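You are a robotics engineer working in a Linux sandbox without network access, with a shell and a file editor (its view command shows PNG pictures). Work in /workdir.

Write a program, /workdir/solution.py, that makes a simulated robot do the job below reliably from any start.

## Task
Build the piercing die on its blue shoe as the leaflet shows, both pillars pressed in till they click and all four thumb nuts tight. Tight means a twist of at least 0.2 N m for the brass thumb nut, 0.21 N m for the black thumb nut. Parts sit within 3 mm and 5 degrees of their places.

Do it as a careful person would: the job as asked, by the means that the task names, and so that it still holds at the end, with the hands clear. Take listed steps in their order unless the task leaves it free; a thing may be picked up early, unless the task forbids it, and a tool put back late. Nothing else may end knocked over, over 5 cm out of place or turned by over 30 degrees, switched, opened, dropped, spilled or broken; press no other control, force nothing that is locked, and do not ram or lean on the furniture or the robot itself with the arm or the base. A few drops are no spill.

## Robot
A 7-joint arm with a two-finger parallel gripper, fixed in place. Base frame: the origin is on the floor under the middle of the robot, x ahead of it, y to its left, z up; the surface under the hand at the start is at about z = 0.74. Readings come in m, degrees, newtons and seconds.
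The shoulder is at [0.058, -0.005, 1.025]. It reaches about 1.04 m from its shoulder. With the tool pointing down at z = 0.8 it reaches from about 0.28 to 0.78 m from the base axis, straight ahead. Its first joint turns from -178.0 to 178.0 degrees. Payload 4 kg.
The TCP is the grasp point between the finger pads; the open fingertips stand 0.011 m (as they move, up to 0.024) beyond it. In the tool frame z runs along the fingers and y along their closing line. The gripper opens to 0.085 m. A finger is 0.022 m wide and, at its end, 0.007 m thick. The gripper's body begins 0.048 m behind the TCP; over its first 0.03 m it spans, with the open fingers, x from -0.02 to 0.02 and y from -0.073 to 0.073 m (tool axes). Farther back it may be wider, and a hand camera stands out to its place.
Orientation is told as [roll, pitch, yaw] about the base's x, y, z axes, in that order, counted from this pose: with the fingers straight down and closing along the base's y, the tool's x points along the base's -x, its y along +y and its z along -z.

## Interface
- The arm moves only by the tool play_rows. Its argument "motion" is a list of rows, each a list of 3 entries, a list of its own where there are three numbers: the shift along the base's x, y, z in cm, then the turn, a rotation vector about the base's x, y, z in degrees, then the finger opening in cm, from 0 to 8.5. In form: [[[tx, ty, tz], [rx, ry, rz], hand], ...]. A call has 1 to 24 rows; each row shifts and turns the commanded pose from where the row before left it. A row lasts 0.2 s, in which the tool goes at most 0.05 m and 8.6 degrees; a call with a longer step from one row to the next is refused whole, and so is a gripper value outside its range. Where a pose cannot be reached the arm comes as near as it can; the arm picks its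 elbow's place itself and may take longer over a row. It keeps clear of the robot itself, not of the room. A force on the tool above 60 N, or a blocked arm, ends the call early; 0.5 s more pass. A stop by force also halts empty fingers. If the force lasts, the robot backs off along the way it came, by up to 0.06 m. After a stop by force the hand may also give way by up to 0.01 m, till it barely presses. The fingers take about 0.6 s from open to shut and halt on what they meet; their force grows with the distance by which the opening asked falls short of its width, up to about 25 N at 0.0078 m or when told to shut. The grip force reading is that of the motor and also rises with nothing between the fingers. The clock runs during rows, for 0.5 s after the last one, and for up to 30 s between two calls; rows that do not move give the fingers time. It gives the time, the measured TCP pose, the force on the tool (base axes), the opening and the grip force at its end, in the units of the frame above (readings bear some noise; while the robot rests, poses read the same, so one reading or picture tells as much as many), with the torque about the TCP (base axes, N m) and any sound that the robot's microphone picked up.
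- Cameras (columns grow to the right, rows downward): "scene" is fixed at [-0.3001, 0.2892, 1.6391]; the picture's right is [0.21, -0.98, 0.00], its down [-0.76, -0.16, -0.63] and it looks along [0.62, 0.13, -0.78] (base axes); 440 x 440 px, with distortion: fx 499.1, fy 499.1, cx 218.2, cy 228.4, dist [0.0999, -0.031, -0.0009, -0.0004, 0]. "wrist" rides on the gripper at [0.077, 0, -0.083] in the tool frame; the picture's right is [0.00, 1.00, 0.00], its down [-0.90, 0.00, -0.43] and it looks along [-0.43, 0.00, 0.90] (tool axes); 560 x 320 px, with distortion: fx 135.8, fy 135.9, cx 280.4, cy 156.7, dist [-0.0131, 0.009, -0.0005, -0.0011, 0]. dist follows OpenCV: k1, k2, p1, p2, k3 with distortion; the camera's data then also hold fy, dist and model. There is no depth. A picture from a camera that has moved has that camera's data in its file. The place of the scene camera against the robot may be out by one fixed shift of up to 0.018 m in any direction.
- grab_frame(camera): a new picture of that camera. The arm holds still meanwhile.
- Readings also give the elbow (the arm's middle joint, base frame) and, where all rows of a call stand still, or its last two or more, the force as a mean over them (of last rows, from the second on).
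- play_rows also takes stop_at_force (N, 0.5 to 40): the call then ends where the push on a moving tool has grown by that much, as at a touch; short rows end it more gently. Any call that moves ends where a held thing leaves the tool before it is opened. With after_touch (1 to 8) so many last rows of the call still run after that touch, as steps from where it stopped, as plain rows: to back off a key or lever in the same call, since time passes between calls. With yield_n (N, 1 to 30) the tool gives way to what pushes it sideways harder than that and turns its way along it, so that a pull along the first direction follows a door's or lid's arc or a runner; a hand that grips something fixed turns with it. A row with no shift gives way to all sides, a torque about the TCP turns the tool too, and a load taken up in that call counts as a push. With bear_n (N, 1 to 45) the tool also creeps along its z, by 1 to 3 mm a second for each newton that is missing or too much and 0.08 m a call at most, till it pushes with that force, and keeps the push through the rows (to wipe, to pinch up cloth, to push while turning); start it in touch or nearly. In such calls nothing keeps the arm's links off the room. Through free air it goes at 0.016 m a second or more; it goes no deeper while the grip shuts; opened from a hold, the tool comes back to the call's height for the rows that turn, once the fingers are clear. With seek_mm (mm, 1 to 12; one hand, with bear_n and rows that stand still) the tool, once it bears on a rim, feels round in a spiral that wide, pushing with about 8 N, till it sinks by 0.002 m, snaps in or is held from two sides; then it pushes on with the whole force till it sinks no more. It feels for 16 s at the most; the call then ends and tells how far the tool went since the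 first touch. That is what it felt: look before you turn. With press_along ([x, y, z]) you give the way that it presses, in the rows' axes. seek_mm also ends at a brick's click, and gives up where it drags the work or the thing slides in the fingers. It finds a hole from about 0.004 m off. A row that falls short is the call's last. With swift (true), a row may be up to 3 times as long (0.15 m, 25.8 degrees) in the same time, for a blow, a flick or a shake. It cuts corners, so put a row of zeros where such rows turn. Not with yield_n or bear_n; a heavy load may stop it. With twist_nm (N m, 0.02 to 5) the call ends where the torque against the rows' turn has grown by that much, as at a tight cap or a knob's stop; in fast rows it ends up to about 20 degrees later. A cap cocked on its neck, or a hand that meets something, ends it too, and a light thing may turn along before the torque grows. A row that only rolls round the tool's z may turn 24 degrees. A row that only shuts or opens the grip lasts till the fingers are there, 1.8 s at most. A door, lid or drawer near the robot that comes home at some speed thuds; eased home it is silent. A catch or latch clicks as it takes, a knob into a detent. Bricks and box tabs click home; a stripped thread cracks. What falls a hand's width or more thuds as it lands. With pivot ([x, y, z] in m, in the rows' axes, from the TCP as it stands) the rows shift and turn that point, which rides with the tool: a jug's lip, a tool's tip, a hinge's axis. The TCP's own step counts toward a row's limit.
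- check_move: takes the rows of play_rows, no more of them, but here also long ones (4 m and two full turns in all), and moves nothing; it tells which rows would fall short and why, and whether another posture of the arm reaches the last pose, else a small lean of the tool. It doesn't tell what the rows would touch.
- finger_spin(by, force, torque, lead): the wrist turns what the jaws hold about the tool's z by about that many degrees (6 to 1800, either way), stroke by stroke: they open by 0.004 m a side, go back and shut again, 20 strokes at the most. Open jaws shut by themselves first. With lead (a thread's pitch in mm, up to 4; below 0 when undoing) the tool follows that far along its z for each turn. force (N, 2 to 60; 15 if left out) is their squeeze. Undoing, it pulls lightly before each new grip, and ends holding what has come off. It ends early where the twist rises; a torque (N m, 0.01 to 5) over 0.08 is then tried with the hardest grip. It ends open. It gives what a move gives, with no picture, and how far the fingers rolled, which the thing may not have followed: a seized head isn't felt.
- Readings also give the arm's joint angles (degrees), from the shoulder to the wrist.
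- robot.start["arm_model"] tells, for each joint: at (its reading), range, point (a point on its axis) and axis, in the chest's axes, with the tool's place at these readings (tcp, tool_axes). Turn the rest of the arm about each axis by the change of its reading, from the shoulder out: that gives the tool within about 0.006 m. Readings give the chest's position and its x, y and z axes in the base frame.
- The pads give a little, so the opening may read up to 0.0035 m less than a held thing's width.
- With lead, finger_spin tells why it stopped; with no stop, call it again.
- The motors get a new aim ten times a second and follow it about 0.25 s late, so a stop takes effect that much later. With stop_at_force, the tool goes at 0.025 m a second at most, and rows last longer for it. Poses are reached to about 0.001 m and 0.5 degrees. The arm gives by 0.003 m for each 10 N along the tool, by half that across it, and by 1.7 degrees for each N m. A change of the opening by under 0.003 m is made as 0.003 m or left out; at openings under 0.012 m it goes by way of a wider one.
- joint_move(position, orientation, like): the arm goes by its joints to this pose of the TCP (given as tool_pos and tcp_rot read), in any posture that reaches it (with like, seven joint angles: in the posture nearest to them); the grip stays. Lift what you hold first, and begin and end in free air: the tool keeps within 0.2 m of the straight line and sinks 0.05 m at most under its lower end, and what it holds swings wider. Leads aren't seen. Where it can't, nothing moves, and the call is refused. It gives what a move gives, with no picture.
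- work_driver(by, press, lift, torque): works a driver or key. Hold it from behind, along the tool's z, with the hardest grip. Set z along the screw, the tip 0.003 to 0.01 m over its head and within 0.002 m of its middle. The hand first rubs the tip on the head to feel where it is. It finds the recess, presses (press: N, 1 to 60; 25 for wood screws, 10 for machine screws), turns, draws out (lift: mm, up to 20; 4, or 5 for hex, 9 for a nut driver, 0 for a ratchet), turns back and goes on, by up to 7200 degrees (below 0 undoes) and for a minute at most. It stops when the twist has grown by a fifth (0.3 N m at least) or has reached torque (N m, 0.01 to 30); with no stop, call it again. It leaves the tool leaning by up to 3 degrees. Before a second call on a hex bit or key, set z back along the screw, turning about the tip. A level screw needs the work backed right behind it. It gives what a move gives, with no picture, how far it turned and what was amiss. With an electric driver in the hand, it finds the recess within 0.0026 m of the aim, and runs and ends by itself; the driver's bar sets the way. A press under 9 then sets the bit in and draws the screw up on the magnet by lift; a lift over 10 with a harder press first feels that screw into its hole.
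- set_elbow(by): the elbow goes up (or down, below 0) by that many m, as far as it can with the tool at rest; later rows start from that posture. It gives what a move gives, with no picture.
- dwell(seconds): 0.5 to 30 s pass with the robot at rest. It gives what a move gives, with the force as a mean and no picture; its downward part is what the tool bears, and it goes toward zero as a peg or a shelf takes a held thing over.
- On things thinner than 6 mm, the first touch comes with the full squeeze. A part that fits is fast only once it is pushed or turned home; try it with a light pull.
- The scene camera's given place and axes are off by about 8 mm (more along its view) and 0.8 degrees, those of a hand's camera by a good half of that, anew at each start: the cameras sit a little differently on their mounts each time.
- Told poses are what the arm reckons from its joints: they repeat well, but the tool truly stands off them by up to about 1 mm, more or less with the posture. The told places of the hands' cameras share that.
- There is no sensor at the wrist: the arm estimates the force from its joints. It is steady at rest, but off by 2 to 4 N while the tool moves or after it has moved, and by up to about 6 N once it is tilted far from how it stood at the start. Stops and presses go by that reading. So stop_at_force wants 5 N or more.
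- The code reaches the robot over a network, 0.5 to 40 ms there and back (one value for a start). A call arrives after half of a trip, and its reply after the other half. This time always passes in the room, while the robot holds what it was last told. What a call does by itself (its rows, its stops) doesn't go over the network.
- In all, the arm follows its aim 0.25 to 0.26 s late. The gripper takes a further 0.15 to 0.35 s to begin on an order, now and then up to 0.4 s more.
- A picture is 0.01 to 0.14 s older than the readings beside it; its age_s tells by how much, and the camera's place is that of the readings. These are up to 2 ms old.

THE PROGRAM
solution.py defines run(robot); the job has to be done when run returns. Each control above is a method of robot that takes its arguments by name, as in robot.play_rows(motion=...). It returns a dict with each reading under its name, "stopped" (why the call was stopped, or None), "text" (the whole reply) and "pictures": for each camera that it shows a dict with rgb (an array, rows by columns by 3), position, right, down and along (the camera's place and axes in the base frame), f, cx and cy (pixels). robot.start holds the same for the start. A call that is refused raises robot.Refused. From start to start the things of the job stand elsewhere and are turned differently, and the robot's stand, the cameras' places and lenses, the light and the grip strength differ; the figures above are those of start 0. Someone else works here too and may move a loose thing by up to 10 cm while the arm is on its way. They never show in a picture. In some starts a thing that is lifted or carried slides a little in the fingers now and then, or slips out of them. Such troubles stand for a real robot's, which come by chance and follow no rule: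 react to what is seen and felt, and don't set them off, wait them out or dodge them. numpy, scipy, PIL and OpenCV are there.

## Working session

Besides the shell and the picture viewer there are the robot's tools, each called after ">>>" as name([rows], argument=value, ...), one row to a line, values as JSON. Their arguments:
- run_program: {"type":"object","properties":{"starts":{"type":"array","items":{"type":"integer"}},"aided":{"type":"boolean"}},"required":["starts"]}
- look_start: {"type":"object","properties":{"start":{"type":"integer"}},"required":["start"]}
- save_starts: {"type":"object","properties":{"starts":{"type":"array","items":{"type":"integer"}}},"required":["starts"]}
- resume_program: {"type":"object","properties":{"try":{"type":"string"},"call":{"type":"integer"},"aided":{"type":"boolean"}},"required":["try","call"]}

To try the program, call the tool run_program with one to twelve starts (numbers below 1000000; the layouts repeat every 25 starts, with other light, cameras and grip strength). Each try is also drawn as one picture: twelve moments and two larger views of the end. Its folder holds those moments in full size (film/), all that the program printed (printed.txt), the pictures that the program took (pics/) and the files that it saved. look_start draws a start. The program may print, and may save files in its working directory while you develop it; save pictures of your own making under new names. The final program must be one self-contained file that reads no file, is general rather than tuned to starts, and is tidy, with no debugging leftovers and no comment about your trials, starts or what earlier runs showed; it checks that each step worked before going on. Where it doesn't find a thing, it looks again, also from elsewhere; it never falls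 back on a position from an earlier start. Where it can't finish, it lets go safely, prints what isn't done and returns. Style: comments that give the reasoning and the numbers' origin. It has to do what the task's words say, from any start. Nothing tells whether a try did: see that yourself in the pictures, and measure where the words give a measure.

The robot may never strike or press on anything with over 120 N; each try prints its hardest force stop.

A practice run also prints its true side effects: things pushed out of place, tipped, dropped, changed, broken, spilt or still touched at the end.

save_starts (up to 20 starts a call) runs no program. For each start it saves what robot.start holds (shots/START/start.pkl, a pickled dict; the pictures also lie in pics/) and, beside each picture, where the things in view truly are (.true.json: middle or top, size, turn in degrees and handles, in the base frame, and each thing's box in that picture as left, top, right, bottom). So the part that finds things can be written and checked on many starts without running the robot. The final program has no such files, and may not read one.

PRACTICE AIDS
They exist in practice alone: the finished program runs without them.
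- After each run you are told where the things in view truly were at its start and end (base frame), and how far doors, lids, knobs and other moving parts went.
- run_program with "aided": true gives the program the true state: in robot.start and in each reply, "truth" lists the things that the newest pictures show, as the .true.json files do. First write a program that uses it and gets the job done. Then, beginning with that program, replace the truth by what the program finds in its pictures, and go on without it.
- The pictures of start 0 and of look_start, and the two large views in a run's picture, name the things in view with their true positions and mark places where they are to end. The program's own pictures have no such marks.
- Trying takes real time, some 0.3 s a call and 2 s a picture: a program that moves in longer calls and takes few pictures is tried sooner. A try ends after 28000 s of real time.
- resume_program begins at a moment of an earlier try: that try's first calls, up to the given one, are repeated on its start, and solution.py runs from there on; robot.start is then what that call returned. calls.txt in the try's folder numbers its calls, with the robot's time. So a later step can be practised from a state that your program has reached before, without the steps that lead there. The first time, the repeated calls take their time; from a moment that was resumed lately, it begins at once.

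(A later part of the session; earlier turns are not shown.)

```bash
cd /workdir && ls -la . dev dev/src runs && cat dev/src/a_head.py dev/src/b_arm.py
```

```text
.:
total 44
drwxr-xr-x  8 agent agent 4096 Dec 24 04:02 .
drwxr-xr-x 22 root  root  4096 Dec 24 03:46 ..
drwxr-xr-x  4 agent agent 4096 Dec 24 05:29 dev
drwxr-xr-x  2 agent agent 4096 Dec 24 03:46 pics
drwxr-xr-x 13 agent agent 4096 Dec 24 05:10 runs
drwxr-xr-x 42 agent agent 4096 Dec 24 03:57 shots
-rw-r--r--  1 agent agent 1396 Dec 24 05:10 solution.py
drwxr-xr-x  3 agent agent 4096 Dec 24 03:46 start0
drwxr-xr-x  2 agent agent 4096 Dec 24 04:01 tmp

dev:
total 52
drwxr-xr-x 4 agent agent 4096 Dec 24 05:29 .
drwxr-xr-x 8 agent agent 4096 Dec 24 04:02 ..
drwxr-xr-x 2 agent agent 4096 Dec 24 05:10 __pycache__
-rw-r--r-- 1 agent agent  246 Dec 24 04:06 cal10.pkl
-rw-r--r-- 1 agent agent 5046 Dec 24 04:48 ex.py
-rw-r--r-- 1 agent agent 2346 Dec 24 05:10 ex2.py
-rw-r--r-- 1 agent agent  520 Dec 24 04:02 geo.py
-rw-r--r-- 1 agent agent 3035 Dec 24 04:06 m1.py
-rw-r--r-- 1 agent agent 3529 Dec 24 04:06 meas.py
drwxr-xr-x 2 agent agent 4096 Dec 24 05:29 src
-rw-r--r-- 1 agent agent  812 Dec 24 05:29 t1.py
-rw-r--r-- 1 agent agent  614 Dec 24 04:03 v.py

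dev/src:
total 32
drwxr-xr-x 2 agent agent 4096 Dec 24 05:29 .
drwxr-xr-x 4 agent agent 4096 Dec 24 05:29 ..
-rw-r--r-- 1 agent agent 2459 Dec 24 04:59 a_head.py
-rw-r--r-- 1 agent agent 5519 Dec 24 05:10 b_arm.py
-rw-r--r-- 1 agent agent 6467 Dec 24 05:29 c_view.py
-rw-r--r-- 1 agent agent  689 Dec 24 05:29 s_tmp.py

runs:
total 52
drwxr-xr-x 13 agent agent 4096 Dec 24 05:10 .
drwxr-xr-x  8 agent agent 4096 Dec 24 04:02 ..
drwxr-xr-x  3 agent agent 4096 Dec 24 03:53 002_start1
drwxr-xr-x  4 agent agent 4096 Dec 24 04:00 004_start10
drwxr-xr-x  4 agent agent 4096 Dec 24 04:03 005_start10
drwxr-xr-x  4 agent agent 4096 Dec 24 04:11 006_start10
drwxr-xr-x  4 agent agent 4096 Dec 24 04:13 007_start10
drwxr-xr-x  4 agent agent 4096 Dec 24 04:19 008_start10
drwxr-xr-x  4 agent agent 4096 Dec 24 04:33 009_start10
drwxr-xr-x  4 agent agent 4096 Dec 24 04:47 010_start10
drwxr-xr-x  4 agent agent 4096 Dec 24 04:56 011_start10
drwxr-xr-x  4 agent agent 4096 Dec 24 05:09 012_start10
drwxr-xr-x  4 agent agent 4096 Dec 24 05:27 013_start10
"""Builds the piercing die on its blue shoe, in the order of the leaflet."""
import cv2
import numpy as np
from scipy import ndimage
from scipy.optimize import least_squares
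from scipy.spatial.transform import Rotation

MM = 0.001
UP = np.array([0.0, 0.0, 1.0])
TOOL_DOWN = np.diag([-1.0, 1.0, -1.0])  # the tool's axes at roll = pitch = yaw = 0


class Trouble(Exception):
    """A step did not work out; the text says why."""


def unit(v):
    v = np.asarray(v, float)
    return v / np.maximum(np.linalg.norm(v, axis=-1, keepdims=True), 1e-12)


def wrap(degrees):
    return (degrees + 180.0) % 360.0 - 180.0


def turn(axis, degrees):
    return Rotation.from_rotvec(unit(axis) * np.radians(degrees)).as_matrix()


def heading(v):
    return np.degrees(np.arctan2(v[1], v[0]))


def bearing(degrees):
    return np.array([np.cos(np.radians(degrees)), np.sin(np.radians(degrees)), 0.0])


def angle_between(a, b):
    return np.degrees(np.arccos(np.clip(unit(a) @ unit(b), -1, 1)))


def swing(a, b):
    """The smallest rotation that takes direction a to direction b."""
    axis = np.cross(a, b)
    if np.linalg.norm(axis) < 1e-9:
        axis = np.cross(a, [0.6, 0.8, 0.0])
    return turn(axis, angle_between(a, b))


class Pose:
    """A rigid placement: rotation R, then shift p."""

    def __init__(self, p=(0, 0, 0), R=np.eye(3)):
        self.p, self.R = np.array(p, float), np.array(R, float)

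    def __call__(self, points):
        return np.asarray(points, float) @ self.R.T + self.p

    def __matmul__(self, other):
        return Pose(self(other.p), self.R @ other.R)

    def inv(self):
        return Pose(-self.R.T @ self.p, self.R.T)

    def shifted(self, by):
        return Pose(self.p + by, self.R)

    def raised(self, by):
        return self.shifted(UP * by)

    def at_height(self, z):
        return self.raised(z - self.p[2])

    def nudged(self, step):
        """Shifted by step[:3] and turned by the rotation vector step[3:], both in its own axes."""
        return self @ Pose(step[:3], Rotation.from_rotvec(step[3:]).as_matrix())

    def angle_to(self, other):
        return np.degrees(Rotation.from_matrix(other.R @ self.R.T).magnitude())

    @property
    def axis(self):
        return self.R[:, 2]

    @property
    def yaw(self):
        return heading(self.R[:, 0])

    @property
    def tilt(self):
        return angle_between(self.axis, UP)


def level(p, yaw=0.0):
    return Pose(p, turn(UP, yaw))
# ---------------------------------------------------------------------------------------------
# The arm
# ---------------------------------------------------------------------------------------------

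CAMERA_AT = np.array([0.077, 0.0, -0.083])  # in the tool frame
FULL_OPEN = 0.085
WRIST_RANGE = 140.0  # the last joint has +-175 degrees; the elbow's swing uses up to 30 of them


def fingertip(width):
    """How far the fingertips stand beyond the TCP. They ride on a 57 mm link, which gives the
    11 mm (open) to 24 mm (nearly shut) of the data sheet."""
    return np.sqrt(0.0572 ** 2 - (width / 2 - 0.005) ** 2) - 0.0326


def tool_pose(p, yaw, pitch=0.0):
    """Fingers down. A positive pitch swings the fingertips towards the camera's side."""
    return Pose(p, turn(UP, yaw) @ turn([0, 1, 0], pitch) @ TOOL_DOWN)


def tool_yaw(pose):
    """The yaw of a tool whose closing line is about level."""
    return heading(pose.R[:, 1]) - 90.0


def wrist_angle(pose):
    """About what the last joint reads in this pose: 0 with the camera facing away from the base."""
    wrist = pose.p - 0.31 * pose.axis
    return wrap(tool_yaw(pose) - heading(wrist) - 180.0)


class Arm:
    """Moves to absolute poses by way of the relative rows, and keeps track of the commanded pose."""

    def __init__(self, robot):
        self.robot = robot
        self.opening = FULL_OPEN
        self._take(robot.start, 1.0)

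    def _take(self, reply, trust, aim=None):
        """Notes a reply. The joints stick and slip by 0.5 mm round the commanded pose, so after a
        plain move the reading only gets a share (trust) in the estimate of that pose."""
        self.reply = reply
        rotation = Rotation.from_euler("xyz", reply["tcp_rot"], degrees=True).as_matrix()
        self.pose = Pose(reply["tool_pos"], rotation @ TOOL_DOWN)
        self.width = reply["width"]
        self.force = np.array(reply.get("mean force", reply["wrist_force"]), float)
        self.stopped = reply["stopped"]
        self.heard = str(reply.get("heard", ""))
        if aim is None or self.stopped or np.linalg.norm(aim.p - self.pose.p) > 4 * MM:
            self.aim = self.pose
        else:
            lag = Rotation.from_matrix(self.pose.R @ aim.R.T).as_rotvec()
            self.aim = Pose(aim.p + trust * (self.pose.p - aim.p),
                            Rotation.from_rotvec(trust * lag).as_matrix() @ aim.R)

    def _rows(self, poses):
        rows, last = [], self.aim
        for pose in poses:
            spin = np.degrees(Rotation.from_matrix(pose.R @ last.R.T).as_rotvec())
            rows.append([((pose.p - last.p) * 100).tolist(), spin.tolist(), self.opening * 100])
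            last = pose
        return rows

    def play(self, poses, trust=0.35, **options):
        """Runs through the poses, a row each. True if nothing stopped it."""
        for first in range(0, len(poses), 24):
            part = poses[first:first + 24]
            self._take(self.robot.play_rows(motion=self._rows(part), **options), trust, part[-1])
            if self.stopped:
                return False
        return True

    @staticmethod
    def line(start, end, step, spin=None, pivot=(0, 0, 0)):
        """Poses from start to end, at most step and 8 degrees apart. The yaw changes by spin (the
        short way if None), and the tool point `pivot` keeps to a straight line."""
        if spin is None:
            spin = wrap(tool_yaw(end) - tool_yaw(start))
        rest = Rotation.from_matrix(start.R.T @ turn(UP, -spin) @ end.R).as_rotvec()
        a, b = start(pivot), end(pivot)
        count = max(1, int(np.ceil(max(np.linalg.norm(b - a) / step,
                                       (abs(spin) + np.degrees(np.linalg.norm(rest))) / 8.0) - 1e-6)))
        poses = []
        for t in np.arange(1, count + 1) / count:
            R = turn(UP, spin * t) @ start.R @ Rotation.from_rotvec(rest * t).as_matrix()
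            poses.append(Pose(a + (b - a) * t - R @ np.asarray(pivot, float), R))
        return poses

    def spin_to(self, end):
        """The change of yaw that reaches `end` without crossing the last joint's stop."""
        joint = self.reply["joint angles"][6]
        now = joint + wrap(wrist_angle(self.aim) - joint)
        short = wrap(tool_yaw(end) - tool_yaw(self.aim))
        return short + 360.0 * np.round((wrist_angle(end) - now - short) / 360.0)

    def move(self, end, step=0.04, **options):
        """A straight move. True if it ran to its end."""
        return self.play(self.line(self.aim, end, step), **options)

    def feel(self, shift, force=6.0, step=2 * MM):
        """Moves by shift till the push has grown by force. True if it met something."""
        self.move(self.aim.shifted(np.asarray(shift, float)), step, trust=0.2, stop_at_force=force)
        return bool(self.stopped)

    def seek(self, reach_mm, force):
        """Bears down and feels round for a hole."""
        self._take(self.robot.play_rows(motion=self._rows([self.aim] * 3), bear_n=force, seek_mm=reach_mm,
                                        press_along=[0, 0, -1]), 1.0)

    def grip(self, opening):
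        self.opening = float(np.clip(opening, 0.0, FULL_OPEN))
        self.play([self.aim], trust=0.0)

    def spin_nut(self, degrees, torque, pitch_mm):
        self._take(self.robot.finger_spin(by=degrees, force=15, torque=torque, lead=pitch_mm), 1.0)
        self.opening = self.width

    def rest(self, seconds=0.5):
        self._take(self.robot.dwell(seconds=seconds), 0.0, self.aim)
```

```bash
cd /workdir && cat dev/src/c_view.py dev/src/s_tmp.py dev/t1.py dev/v.py dev/meas.py
```

```text
# ---------------------------------------------------------------------------------------------
# Pictures
# ---------------------------------------------------------------------------------------------


def box_corners(x, y, z):
    return np.array([[a, b, c] for a in x for b in y for c in z], float)


def finger_boxes(width):
    """Boxes (x, y and z range, tool frame) round one finger and its links, from the data sheet
    and the hand camera's own view of them."""
    inner, tip = width / 2, fingertip(width)
    return [((-0.011, 0.011), (inner, inner + 0.0075), (tip - 0.019, tip)),
            ((-0.012, 0.012), (inner, inner + 0.015), (tip - 0.036, tip - 0.019)),
            ((-0.0195, 0.0195), (inner, inner + 0.031), (tip - 0.060, tip - 0.038)),
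            ((-0.02, 0.02), (0.0, 0.063 + 0.12 * width), (-0.085, -0.048))]


class View:
    """One picture with its camera. `mount` corrects the told place of the hand camera."""

    def __init__(self, picture, tool=None, width=FULL_OPEN, mount=None):
        self.rgb = np.ascontiguousarray(picture["rgb"][..., :3])
        u, _, vt = np.linalg.svd(np.array([picture["right"], picture["down"], picture["along"]], float).T)
        self.told = Pose(picture["position"], u @ vt)
        self.focal = np.array([picture["f"], picture.get("fy", picture["f"])], float)
        self.centre = np.array([picture["cx"], picture["cy"]], float)
        self.dist = np.array(picture.get("dist", np.zeros(5)), float)
        self.tool, self.width = tool, width
        self.size = np.array(self.rgb.shape[1::-1])
        self.remount(np.zeros(6) if mount is None else mount)

    def remount(self, mount):
        self.camera = self.told.nudged(mount)
        self.free = np.zeros(self.rgb.shape[:2], np.uint8)  # where the gripper hides nothing
        self.free[2:-2, 2:-2] = 1
        if self.tool is None:
            return
        for x, y, z in finger_boxes(self.width):
            for side in (1, -1):
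                corners = self.project(self.tool(box_corners(x, side * np.array(y), z)), lens=False)
                hull = cv2.convexHull(np.clip(corners, -2000, 2000).astype(np.int32))
                cv2.fillConvexPoly(self.free, hull, 0)
        self.free[int(self.centre[1] + 0.68 * self.focal[1]):] = 0
        self.free = cv2.erode(self.free, np.ones((5, 5), np.uint8))

    def project(self, points, camera=None, lens=True):
        camera = camera or self.camera
        q = (np.asarray(points, float) - camera.p) @ camera.R
        xy = q[..., :2] / np.maximum(q[..., 2:], 1e-3)
        if lens:
            x, y = xy[..., 0], xy[..., 1]
            r2 = x * x + y * y
            k1, k2, p1, p2 = self.dist[:4]
            held = np.minimum(r2, 1.2 * np.sum((self.size / 2 / self.focal) ** 2))  # the polynomial folds back far outside
            gain = 1 + k1 * held + k2 * held * held
            xy = np.stack([x * gain + 2 * p1 * x * y + p2 * (held + 2 * np.minimum(x * x, held)),
                           y * gain + 2 * p2 * x * y + p1 * (held + 2 * np.minimum(y * y, held))], -1)
        return xy * self.focal + self.centre

    def rays(self, pixels):
        matrix = np.array([[self.focal[0], 0, self.centre[0]], [0, self.focal[1], self.centre[1]], [0, 0, 1]])
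        xy = cv2.undistortPoints(np.asarray(pixels, float).reshape(-1, 1, 2), matrix, self.dist)[:, 0]
        return unit(np.c_[xy, np.ones(len(xy))] @ self.camera.R.T)

    def onto(self, pixels, z):
        """Where the pixels' rays meet the level plane at z."""
        rays = self.rays(pixels)
        return self.camera.p + rays * ((z - self.camera.p[2]) / np.minimum(rays[:, 2:], -1e-3))

    def sample(self, pixels, image=None, how=cv2.INTER_LINEAR):
        """The image's values at pixels of shape (rows, columns, 2) or (n, 2)."""
        image = self.rgb.astype(np.float32) if image is None else image
        grid = np.clip(pixels, -1e4, 1e4).astype(np.float32)
        if grid.ndim == 2:
            return cv2.remap(image, grid[None], None, how)[0]
        return cv2.remap(image, grid, None, how)

    def sees(self, pixels):
        return self.sample(pixels, self.free, cv2.INTER_NEAREST) > 0

    def pixel_size(self, point):
        return np.linalg.norm(point - self.camera.p) / self.focal[0]


class Grid:
    """A level map: cell (row, column) lies at frame([column, row] * cell - half)."""

    def __init__(self, frame, half, cell):
        self.frame, self.cell = frame, cell
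        self.half = np.round(np.array(half) / cell) * cell
        x, y = (np.arange(-h, h + cell / 2, cell) for h in self.half)
        self.local = np.stack(np.meshgrid(x, y), -1)

    def points(self, z):
        points = self.local @ self.frame.R[:, :2].T + self.frame.p
        points[..., 2] = z
        return points

    def at(self, column_row, z):
        return self.frame(np.r_[np.array(column_row) * self.cell - self.half, 0.0]) * [1, 1, 0] + z * UP

    def warp(self, view, image, z):
        """The image as if it were painted on the level plane at z, and where that is in view."""
        pixels = view.project(self.points(z))
        return view.sample(pixels, image), view.sees(pixels)


def ramp(value, low, high):
    return np.clip((value - low) / (high - low), 0, 1).astype(np.float32)


def blueness(rgb):
    """Above 0 on blue paint, about -0.05 on steel and -0.25 on wood, whatever the brightness."""
    rgb = rgb.astype(np.float32)
    return (rgb[..., 2] - rgb[..., 0]) / (rgb.sum(-1) + 20)


def best_match(grid, z, layers, paint, reach, yaws):
    """Slides a pattern over the maps in `layers`. paint(x, y) gives one weight map for each
    layer, in the thing's own axes. Returns the best pose and its score."""
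    steps = np.arange(-int(reach / grid.cell), int(reach / grid.cell) + 1) * grid.cell
    u, v = np.meshgrid(steps, steps)
    best = (None, -np.inf)
    for yaw in yaws:
        c, s = bearing(yaw)[:2]
        weights = paint(c * u + s * v, c * v - s * u)
        score = sum(cv2.filter2D(layer, -1, weight.astype(np.float32), borderType=cv2.BORDER_CONSTANT)
                    for layer, weight in zip(layers, weights))
        _, top, _, cell = cv2.minMaxLoc(score)
        if top > best[1]:
            best = (level(grid.at(cell, z), grid.frame.yaw + yaw), top)
    return best


def mean_over(mask):
    return mask / max(mask.sum(), 1)


def inside(x, y, length, width, margin=0.0):
    return (np.abs(x) < length / 2 + margin) & (np.abs(y) < width / 2 + margin)
SHOE_TOP=0.774
def spot_shoe(view, centre, half, cell):
    """The best place for a blue slab with a yellow stripe along its front edge."""
    def paint(x, y):
        slab = inside(x, y, 0.25, 0.11)
        stripe = inside(x, y + 0.0485, 0.229, 0.007)
        rim = inside(x, y, 0.25, 0.11, 0.018) & ~slab
        return [mean_over(slab & (y > -0.042)) - 0.6 * mean_over(rim) - 0.5 * mean_over(stripe)
                + 0.5 * mean_over(inside(x, y + 0.0385, 0.229, 0.007))]
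    grid = Grid(level(centre), half, cell)
    blue, seen = grid.warp(view, ramp(blueness(view.rgb), -0.04, 0.04), SHOE_TOP)
    return best_match(grid, SHOE_TOP, [blue * seen], paint, 0.16, np.arange(0, 360, 5))
import pickle,time,json
for f in ('a_head','b_arm','c_view','s_tmp'): exec(open(f'/workdir/dev/src/{f}.py').read())
for s in range(40):
    d=pickle.load(open(f'/workdir/shots/{s}/start.pkl','rb'))
    pin=[t for c in('scene','wrist') for t in json.load(open(f'/workdir/shots/{s}/pics/000_{c}.true.json'))['things'] if t['name']=='stop pin'][0]
    T=level(pin['centre'],pin['yaw'])@Pose([0.2,-0.08,0])
    t=time.time(); v=View(d['pictures']['scene']); P,sc=spot_shoe(v,[0.35,0,0],(0.6,0.85),0.004)
    w=View(d['pictures']['wrist'],tool_pose(d['tool_pos'],0)); Q,sq=spot_shoe(w,[0.35,0,0],(0.6,0.85),0.004)
    print(s,((P.p-T.p)[:2]*1000).round(),round(wrap(P.yaw-T.yaw)),round(sc,2),'|',((Q.p-T.p)[:2]*1000).round(),round(wrap(Q.yaw-T.yaw)),round(sq,2),round(time.time()-t,1),end=' ;; ' if s%2==0 else '\n')
import pickle,cv2,numpy as np,sys
def load(run): return pickle.load(open(f'/workdir/runs/{run}/shots.pkl','rb'))
def grid(ims,n):
    ims=list(ims)
    h=max(i.shape[0] for i in ims); w=max(i.shape[1] for i in ims)
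    ims=[np.pad(i,((0,h-i.shape[0]),(0,w-i.shape[1]),(0,0))) for i in ims]
    while len(ims)%n: ims.append(ims[0]*0)
    return np.vstack([np.hstack(ims[i:i+n]) for i in range(0,len(ims),n)])
def up(im,k): return cv2.resize(im,None,fx=k,fy=k,interpolation=cv2.INTER_CUBIC)
def save(im,name='m',gain=1.0): cv2.imwrite(f'/workdir/tmp/{name}.png',np.clip(im[:,:,::-1]*float(gain),0,255).astype('u1'))
"""Measuring tool: free-parameter edge fits over many views."""
import numpy as np, cv2, pickle
from scipy.spatial.transform import Rotation as Rot
from scipy.optimize import least_squares
from v import *
def cam(p,cal):
    R=np.array([p['right'],p['down'],p['along']]).T
    u,_,vt=np.linalg.svd(R); R=u@vt
    return np.array(p['position'])+R@cal[:3], R@Rot.from_rotvec(cal[3:]).as_matrix()
def proj(p,cal,P):
    c,R=cam(p,cal); q=(P-c)@R; z=np.maximum(q[...,2],1e-3); x=q[...,0]/z; y=q[...,1]/z; r2=x*x+y*y; k=p['dist']
    g=1+k[0]*r2+k[1]*r2*r2
    return np.stack([(x*g+2*k[2]*x*y+k[3]*(r2+2*x*x))*p['f']+p['cx'],(y*g+k[2]*(r2+2*y*y)+2*k[3]*x*y)*p['fy']+p['cy']],-1)
def ortho(p,cal,c,half,res=0.00025,ax=(1,0,0),ay=(0,1,0)):
    U,V=np.meshgrid(np.arange(-half[0],half[0]+1e-9,res),np.arange(half[1],-half[1]-1e-9,-res))
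    m=proj(p,cal,np.array(c)+U[...,None]*np.array(ax)+V[...,None]*np.array(ay)).astype('f4')
    return cv2.remap(p['rgb'],m[...,0],m[...,1],cv2.INTER_CUBIC)
def circ(x,y,z,r,n=24):
    a=np.arange(n)*2*np.pi/n
    return np.c_[x+r*np.cos(a),y+r*np.sin(a),0*a+z],np.c_[-np.sin(a),np.cos(a),0*a]
def seg(a,b,n):
    a=np.array(a,float);b=np.array(b,float);t=(np.arange(n)+1)/(n+1)
    return a+t[:,None]*(b-a),np.tile((b-a)/np.linalg.norm(b-a),(n,1))
def rect(x,y,z,lx,ly,n=24,m=8):
    c=[(x-lx/2,y-ly/2,z),(x+lx/2,y-ly/2,z),(x+lx/2,y+ly/2,z),(x-lx/2,y+ly/2,z)]
    return [seg(c[i],c[(i+1)%4],(n,m)[i%2]) for i in range(4)]
def place(L,x,y,z,yaw):
    R=Rot.from_euler('z',yaw).as_matrix()
    return np.vstack([l[0] for l in L])@R.T+[x,y,z],np.vstack([l[1] for l in L])@R.T
def edges(p,cal,P,T,rad):
    u=proj(p,cal,P); t=proj(p,cal,P+1e-4*T)-u; t/=np.linalg.norm(t,axis=1)[:,None]+1e-12; n=np.c_[t[:,1],-t[:,0]]
    s=np.arange(-rad-1,rad+1.01,0.25); m=(u[:,None]+s[None,:,None]*n[:,None]).astype('f4')
    if 'fl' not in p: p['fl']=p['rgb'].astype('f4')
    pr=cv2.remap(p['fl'],m[...,0],m[...,1],cv2.INTER_CUBIC)
    g=np.linalg.norm(pr[:,4:]-pr[:,:-4],axis=2); s=s[2:-2]
    g=cv2.GaussianBlur(g,(5,1),1.2)
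    k=np.argmax(g[:,1:-1]*np.exp(-.5*(s[1:-1]/rad)**2),1)+1
    for _ in range(3):
        i=np.arange(len(k)); k=np.clip(k+(g[i,k+1]>g[i,k])-(g[i,k-1]>g[i,k]).astype(int),1,len(s)-2)
    a,b,c=g[i,k-1],g[i,k],g[i,k+1]
    off=s[k]+0.25*np.clip((a-c)/(2*(a-2*b+c)-1e-9),-1,1)
    ok=(b>8)&(abs(off)<rad)&(u[:,0]>30)&(u[:,0]<530)&(u[:,1]>5)&((u[:,1]<176)|((abs(u[:,0]-280)<38)&(u[:,1]<245)))
    return u+off[:,None]*n,n,ok
def fit(views,model,par,free,rads=(5,4,3,2,1.5,1.5)):
    par=dict(par)
    for rad in rads:
        cal=np.array([par[f'c{i}'] for i in range(6)]); P,T=model(par); M=[edges(p,cal,P,T,rad) for p in views]
        def res(x,split=False):
            q=dict(par,**dict(zip(free,x))); cal=np.array([q[f'c{i}'] for i in range(6)]); P,T=model(q)
            r=[((proj(p,cal,P)-e)*n).sum(1)[ok] for p,(e,n,ok) in zip(views,M)]
            return r if split else np.concatenate(r)
        s=least_squares(res,[par[k] for k in free],loss='cauchy',f_scale=rad/6,x_scale=1e-3,max_nfev=15)
        par.update(zip(free,s.x))
    print('n',len(s.fun),'med',[round(float(np.median(abs(r))),2) for r in res(s.x,True) if len(r)]); print({k:round(float(par[k]),5) for k in free})
    return par
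def calof(par): return np.array([par[f'c{i}'] for i in range(6)])
def overlay(p,cal,P,k=3):
    im=up(p['rgb'],k).copy()
    for u in proj(p,cal,P):
        if abs(u).max()<2000: cv2.circle(im,tuple(np.round(((u+.5)*k-.5)*16).astype(int)),12,(0,255,0),-1,cv2.LINE_AA,4)
    return im
```

```bash
cd /workdir; cat dev/ex2.py; cat solution.py; cat dev/geo.py; cat dev/m1.py; ls shots/3 shots/3/pics; cat shots/3/pics/000_scene.true.json | head -c 1500
```

```text
import pickle,time; T0=time.time()
for f in ('a_head','b_arm'): exec(open(f'/workdir/dev/src/{f}.py').read())
SH=level([0.51425,0.06943,0.774],np.degrees(-1.57308))
class X(Arm):
    def __init__(s,robot):
        super().__init__(robot); s.f=open('log.txt','w'); s.shots=[]; s.opening=s.width if s.reply['grip_force']<10 else 0; s.T=s.pose
    def log(s,tag):
        r=s.reply; extra={k:v for k,v in r.items() if k not in('stopped','text','time','tool_pos','tcp_rot','wrist_force','torque','width','grip_force','joint angles','elbow',"joints allow a turn about the tool's z of",'chest position','chest axes','pictures','mean force') and not k.startswith('stopped')}
        print(tag,r['time'],round(time.time()-T0),'off',((s.pose.p-s.T.p)*1000).round(1),r['tcp_rot'],'F',s.force.round(1),'w',r['width'],(r['stopped'] or '').replace('the force on the tool changed by as much as was asked','force')[:70],extra or '',file=s.f,flush=True)
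    def shot(s,tag='',cam='wrist'):
        p=dict(s.robot.grab_frame(camera=cam)['pictures'][cam]); p['tag']=tag; p['read']={k:v for k,v in s.reply.items() if k not in('pictures','text')}; s.shots.append(p); pickle.dump(s.shots,open('shots.pkl','wb'))
    def hop(s,T,z):
        z=max(z,s.aim.p[2]); s.move(s.aim.at_height(z)); E=T.at_height(z)
        assert s.play(s.line(s.aim,E,0.04,s.spin_to(E))), s.stopped
        assert np.linalg.norm(s.pose.p-E.p)<0.005
    def pick(s,P,yaw,w,depth,tag,z=0.95):
        P=np.array(P); s.opening=w+0.014; s.T=T=tool_pose(P+[0,0,fingertip(w)-depth],yaw); s.hop(T,z)
        s.move(T.raised(depth+0.01)); s.shot(tag+' above'); s.move(T,0.01); s.grip(0); s.log(tag+' grip'); s.at=s.pose.p-P; s.yaw=yaw
        assert s.width>0.003
        s.move(T.raised(0.025),0.01); s.move(T.raised(0.08)); s.rest(); s.log('held'); s.shot(tag+' held')
    def put(s,H,yaw,travel,tag,F=6,z=0.95):
        s.T=T=tool_pose(np.array(H)+turn(UP,yaw-s.yaw)@s.at,yaw); s.hop(T,z); s.move(T.raised(travel+0.012),0.02); s.move(T.raised(travel+0.004),0.02); s.log(tag+' over'); s.shot(tag+' over')
        s.feel([0,0,-travel-0.008],F); s.log('down')
    def sk(s,tol=0.002,F=12):
        if s.pose.p[2]-s.T.p[2]>tol: s.seek(3,F); s.log('seek'); return True
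    def release(s,tag='',up=0.03):
        s.grip(s.width+0.008); s.log('open'); s.move(s.aim.raised(up),0.01); s.shot(tag+' after')
import sys; sys.path.insert(0,'/workdir/dev')
from ex2 import *
def run(robot):
    a=X(robot)
    a.pick([0.3542,0.0694,0.770],90,0.046,0.014,'holder',z=0.96)
    a.put(SH([0,0,0.0605+0.018]),90,0.045,'holder',z=0.96); a.sk(0.004); a.release('holder',0.05)
    for y,x in ((0.2893,0.026),(0.3493,0),(0.4093,-0.026)):
        a.pick([0.5244,y,0.818],90,0.013,0.009,'punch',z=0.97)
        a.put(SH([x,0,0.0785+0.009]),90,0.06,'punch',z=0.97)
        if a.sk(0.004,8): a.sk(0.004,8)
        a.release('punch',0.04)
    a.pick([0.32801,-0.14067,0.7725],np.degrees(1.48241),0.036,0.012,'shank',z=0.96)
    a.put(SH([0,0,0.0785+0.0205]),90,0.03,'shank',z=0.96); a.sk(0.003); a.release('shank',0.06)
    a.pick([0.5253,-0.1136,0.766],180,0.028,0.009,'nut',z=0.97)
    a.put(SH([0.05,0,0.0785+0.0205+0.014]),305,0.012,'nut',z=0.97)
    P=a.pose.p.copy(); done=0
    for k in range(10):
        a.move(a.aim.at_height(P[2]-0.00125*done/360-0.001))
        n=12
        a.play([Pose(a.aim.p,turn(UP,-23.5*(i+1))@a.aim.R) for i in range(n)],twist_nm=0.2); a.log(f"fwd j7 {a.reply['joint angles'][6]} T {a.reply['torque']}")
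        if a.stopped: break
        done+=n*23.5
        a.grip(0.036); a.play([Pose(a.aim.p,turn(UP,23.5*(i+1))@a.aim.R) for i in range(n)]); a.log('back'); a.grip(0)
    a.spin_nut(90,0.28,1.25); a.log('spin')
    a.move(a.aim.raised(0.04)); a.shot('end'); a.shot('end','scene')
import numpy as np, cv2, pickle, json
def K(p): return np.array([[p['f'],0,p['cx']],[0,p['fy'],p['cy']],[0,0,1.]])
def Rc(p): return np.array([p['right'],p['down'],p['along']]).T
def ray(p,uv):
    n=cv2.undistortPoints(np.array(uv,float).reshape(-1,1,2),K(p),np.array(p['dist'],float)).reshape(-1,2)
    return np.c_[n,np.ones(len(n))]@Rc(p).T
def hit(p,uv,z):
    r=ray(p,uv); c=np.array(p['position']); return c+r*((z-c[2])/r[:,2])[:,None]
def start(s): return pickle.load(open(f'/workdir/shots/{s}/start.pkl','rb'))
from meas import *
S=load('005_start10')
C={f'c{i}':0. for i in range(6)}
def shoe(q): return place(rect(0,0,0,q['L'],q['W'],40,16)[1:]+rect(0,q['sy'],q['sz'],q['sl'],q['sw'],40,1)[1:]+[circ(s*q['a'],0,0,q['ra']) for s in(-1,1)]+[circ(q['px'],q['py'],0,q['rp'],12)],q['x'],q['y'],q['z'],q['yaw'])
q=dict(C,L=.25,W=.11,sy=-.049,sz=0,sl=.23,sw=.006,a=.1,ay=0,ra=.009,px=0,py=.031,rp=.003,x=.515,y=.075,z=.772,yaw=-np.pi/2)
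V=S[3:13]
q=fit(V,shoe,q,'c0 c1 c2 c3 c4 c5 x y yaw'.split(),(3,2))
q=fit(V,shoe,q,'c0 c1 c2 c3 c4 c5 x y yaw L W sy sl a ra px py rp sz'.split(),(2,2,1.5,1.5))
C={k:q[k] for k in C}
def block(q): return place(rect(0,0,0,q['L'],q['W'])+[circ(s*q['a'],0,0,q['ra']) for s in(-1,1)]+[circ(s*q['b'],0,0,q['rb']) for s in(-1,0,1)],q['x'],q['y'],q['z'],q['yaw'])
print('block');b=fit([S[i] for i in(0,1,21,22,23)],block,dict(C,L=.128,W=.044,a=.05,ra=.004,b=.025,rb=.008,x=.423,y=.288,z=.768,yaw=np.radians(96)),'x y z yaw L W a ra b rb'.split(),(3,2,2,1.5,1.5))
print('strip');b=fit([S[i] for i in(22,23)],block,dict(C,L=.128,W=.036,a=.05,ra=.004,b=.025,rb=.0035,x=.342,y=.448,z=.765,yaw=np.radians(-7)),'x y z yaw L W a ra b rb'.split(),(3,2,2,1.5,1.5))
print('holder');b=fit([S[i] for i in(13,14,20,4,6)],block,dict(C,L=.24,W=.046,a=.1,ra=.01,b=.025,rb=.0035,x=.355,y=.07,z=.77,yaw=np.radians(-90)),'x y z yaw L W a ra b rb'.split(),(3,2,2,1.5,1.5))
def shank(q): return place(rect(0,0,0,q['L'],q['W'])+[circ(s*q['a'],0,0,q['ra']) for s in(-1,1)],q['x'],q['y'],q['z'],q['yaw'])
print('shank');b=fit([S[i] for i in(15,19,14)],shank,dict(C,L=.128,W=.036,a=.05,ra=.004,x=.329,y=-.14,z=.774,yaw=np.radians(85)),'x y z yaw L W a ra'.split(),(4,3,2,2,1.5,1.5))
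def ring(q): return place([circ(0,0,0,q['r']),circ(0,0,0,q['ri'])],q['x'],q['y'],q['z'],0)
for n,vs,d in [('bnut',(17,18,12,2),dict(x=.589,y=-.104,z=.766,r=.0125,ri=.004)),('knut',(17,18,12,2),dict(x=.533,y=-.098,z=.766,r=.013,ri=.004)),('button',(16,17,12,2),dict(x=.468,y=-.105,z=.768,r=.0075,ri=.0035)),('spring',(17,18,12,2),dict(x=.537,y=-.179,z=.807,r=.015,ri=.010))]:
    print(n); fit([S[i] for i in vs],ring,dict(C,**d),'x y z r ri'.split(),(3,2,2,1.5,1.5))
def disc(q): return place([circ(0,0,0,q['r'])],q['x'],q['y'],q['z'],0)
for n,vs,d in [('stud',(7,8,9,10,12),dict(x=.515,y=.025,z=.812,r=.004)),('hstud',(13,14,20),dict(x=.355,y=.02,z=.798,r=.004)),('shank',(15,19),dict(x=.329,y=-.14,z=.807,r=.0125)),('punch',(0,23,24),dict(x=.525,y=.35,z=.818,r=.0065)),('pillar',(0,24,23),dict(x=.595,y=.335,z=.887,r=.009)),('pin',(0,24,23),dict(x=.595,y=.27,z=.804,r=.007))]:
    print(n); fit([S[i] for i in vs],disc,dict(C,**d),'x y z r'.split(),(3,2,2,1.5,1.5))
def rack(q): return place(rect(0,0,0,q['L'],q['W']),q['x'],q['y'],q['z'],q['yaw'])
print('rack');fit([S[i] for i in(0,23,24)],rack,dict(C,L=.17,W=.11,x=.56,y=.34,z=.782,yaw=np.radians(-90)),'x y z yaw L W'.split(),(6,4,3,2,2,1.5,1.5))
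pickle.dump(C,open('cal10.pkl','wb'))
cal=calof(q)
save(grid([ortho(S[i],cal,[.56,.34,.782],(.12,.09),0.0004,(0,-1,0),(1,0,0)) for i in (0,23,24)],3),gain=1.5)
shots/3:
pics
start.pkl

shots/3/pics:
000_scene.json
000_scene.png
000_scene.true.json
000_wrist.json
000_wrist.png
000_wrist.true.json
{"time_s": 0.0, "things": [{"name": "die spring", "centre": [0.501, -0.261, 0.779], "size": [0.032, 0.03, 0.055], "yaw": -37.0, "tilt": 0, "foot_top_z": [0.752, 0.807], "box": [315, 273, 336, 308]}, {"name": "die spring", "centre": [0.609, -0.225, 0.779], "size": [0.032, 0.03, 0.055], "yaw": 43.0, "tilt": 0, "foot_top_z": [0.752, 0.807], "box": [340, 243, 361, 275]}, {"name": "die block", "centre": [0.347, 0.221, 0.76], "size": [0.128, 0.044, 0.016], "yaw": -164.0, "tilt": 0, "foot_top_z": [0.752, 0.768], "box": [98, 198, 152, 232]}, {"name": "stripper plate", "centre": [0.329, 0.131, 0.758], "size": [0.128, 0.036, 0.013], "yaw": -4.0, "tilt": 0, "foot_top_z": [0.752, 0.765], "box": [106, 220, 167, 250]}, {"name": "punch holder", "centre": [0.355, -0.08, 0.775], "size": [0.24, 0.046, 0.046], "yaw": -90.0, "tilt": 0, "foot_top_z": [0.752, 0.798], "box": [159, 242, 250, 323]}, {"name": "shank plate", "centre": [0.35, -0.355, 0.779], "size": [0.128, 0.036, 0.055], "yaw": -90.0, "tilt": 0, "foot_top_z": [0.752, 0.807], "box": [265, 337, 344, 414]}, {"name": "stop pin", "centre": [0.595, 0.12, 0.785], "size": [0.014, 0.014, 0.038], "yaw": -90.0, "tilt": 0, "foot_top_z": [0.766, 0.804], "box": [232, 184, 238, 194]}, {"name": "die button", "centre": [0.611, -0.087, 0.76], "size": [0.016, 0.015, 0.016], "yaw": 102.0, "tilt": 0, "foot_top_z": [0.752, 0.768], "box": [295, 231, 303, 240]}, {"name": "piercing punch", "centre": [0.525, 0.26, 0.785], "size": [0.013, 0.013, 0.066], "yaw": -
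```

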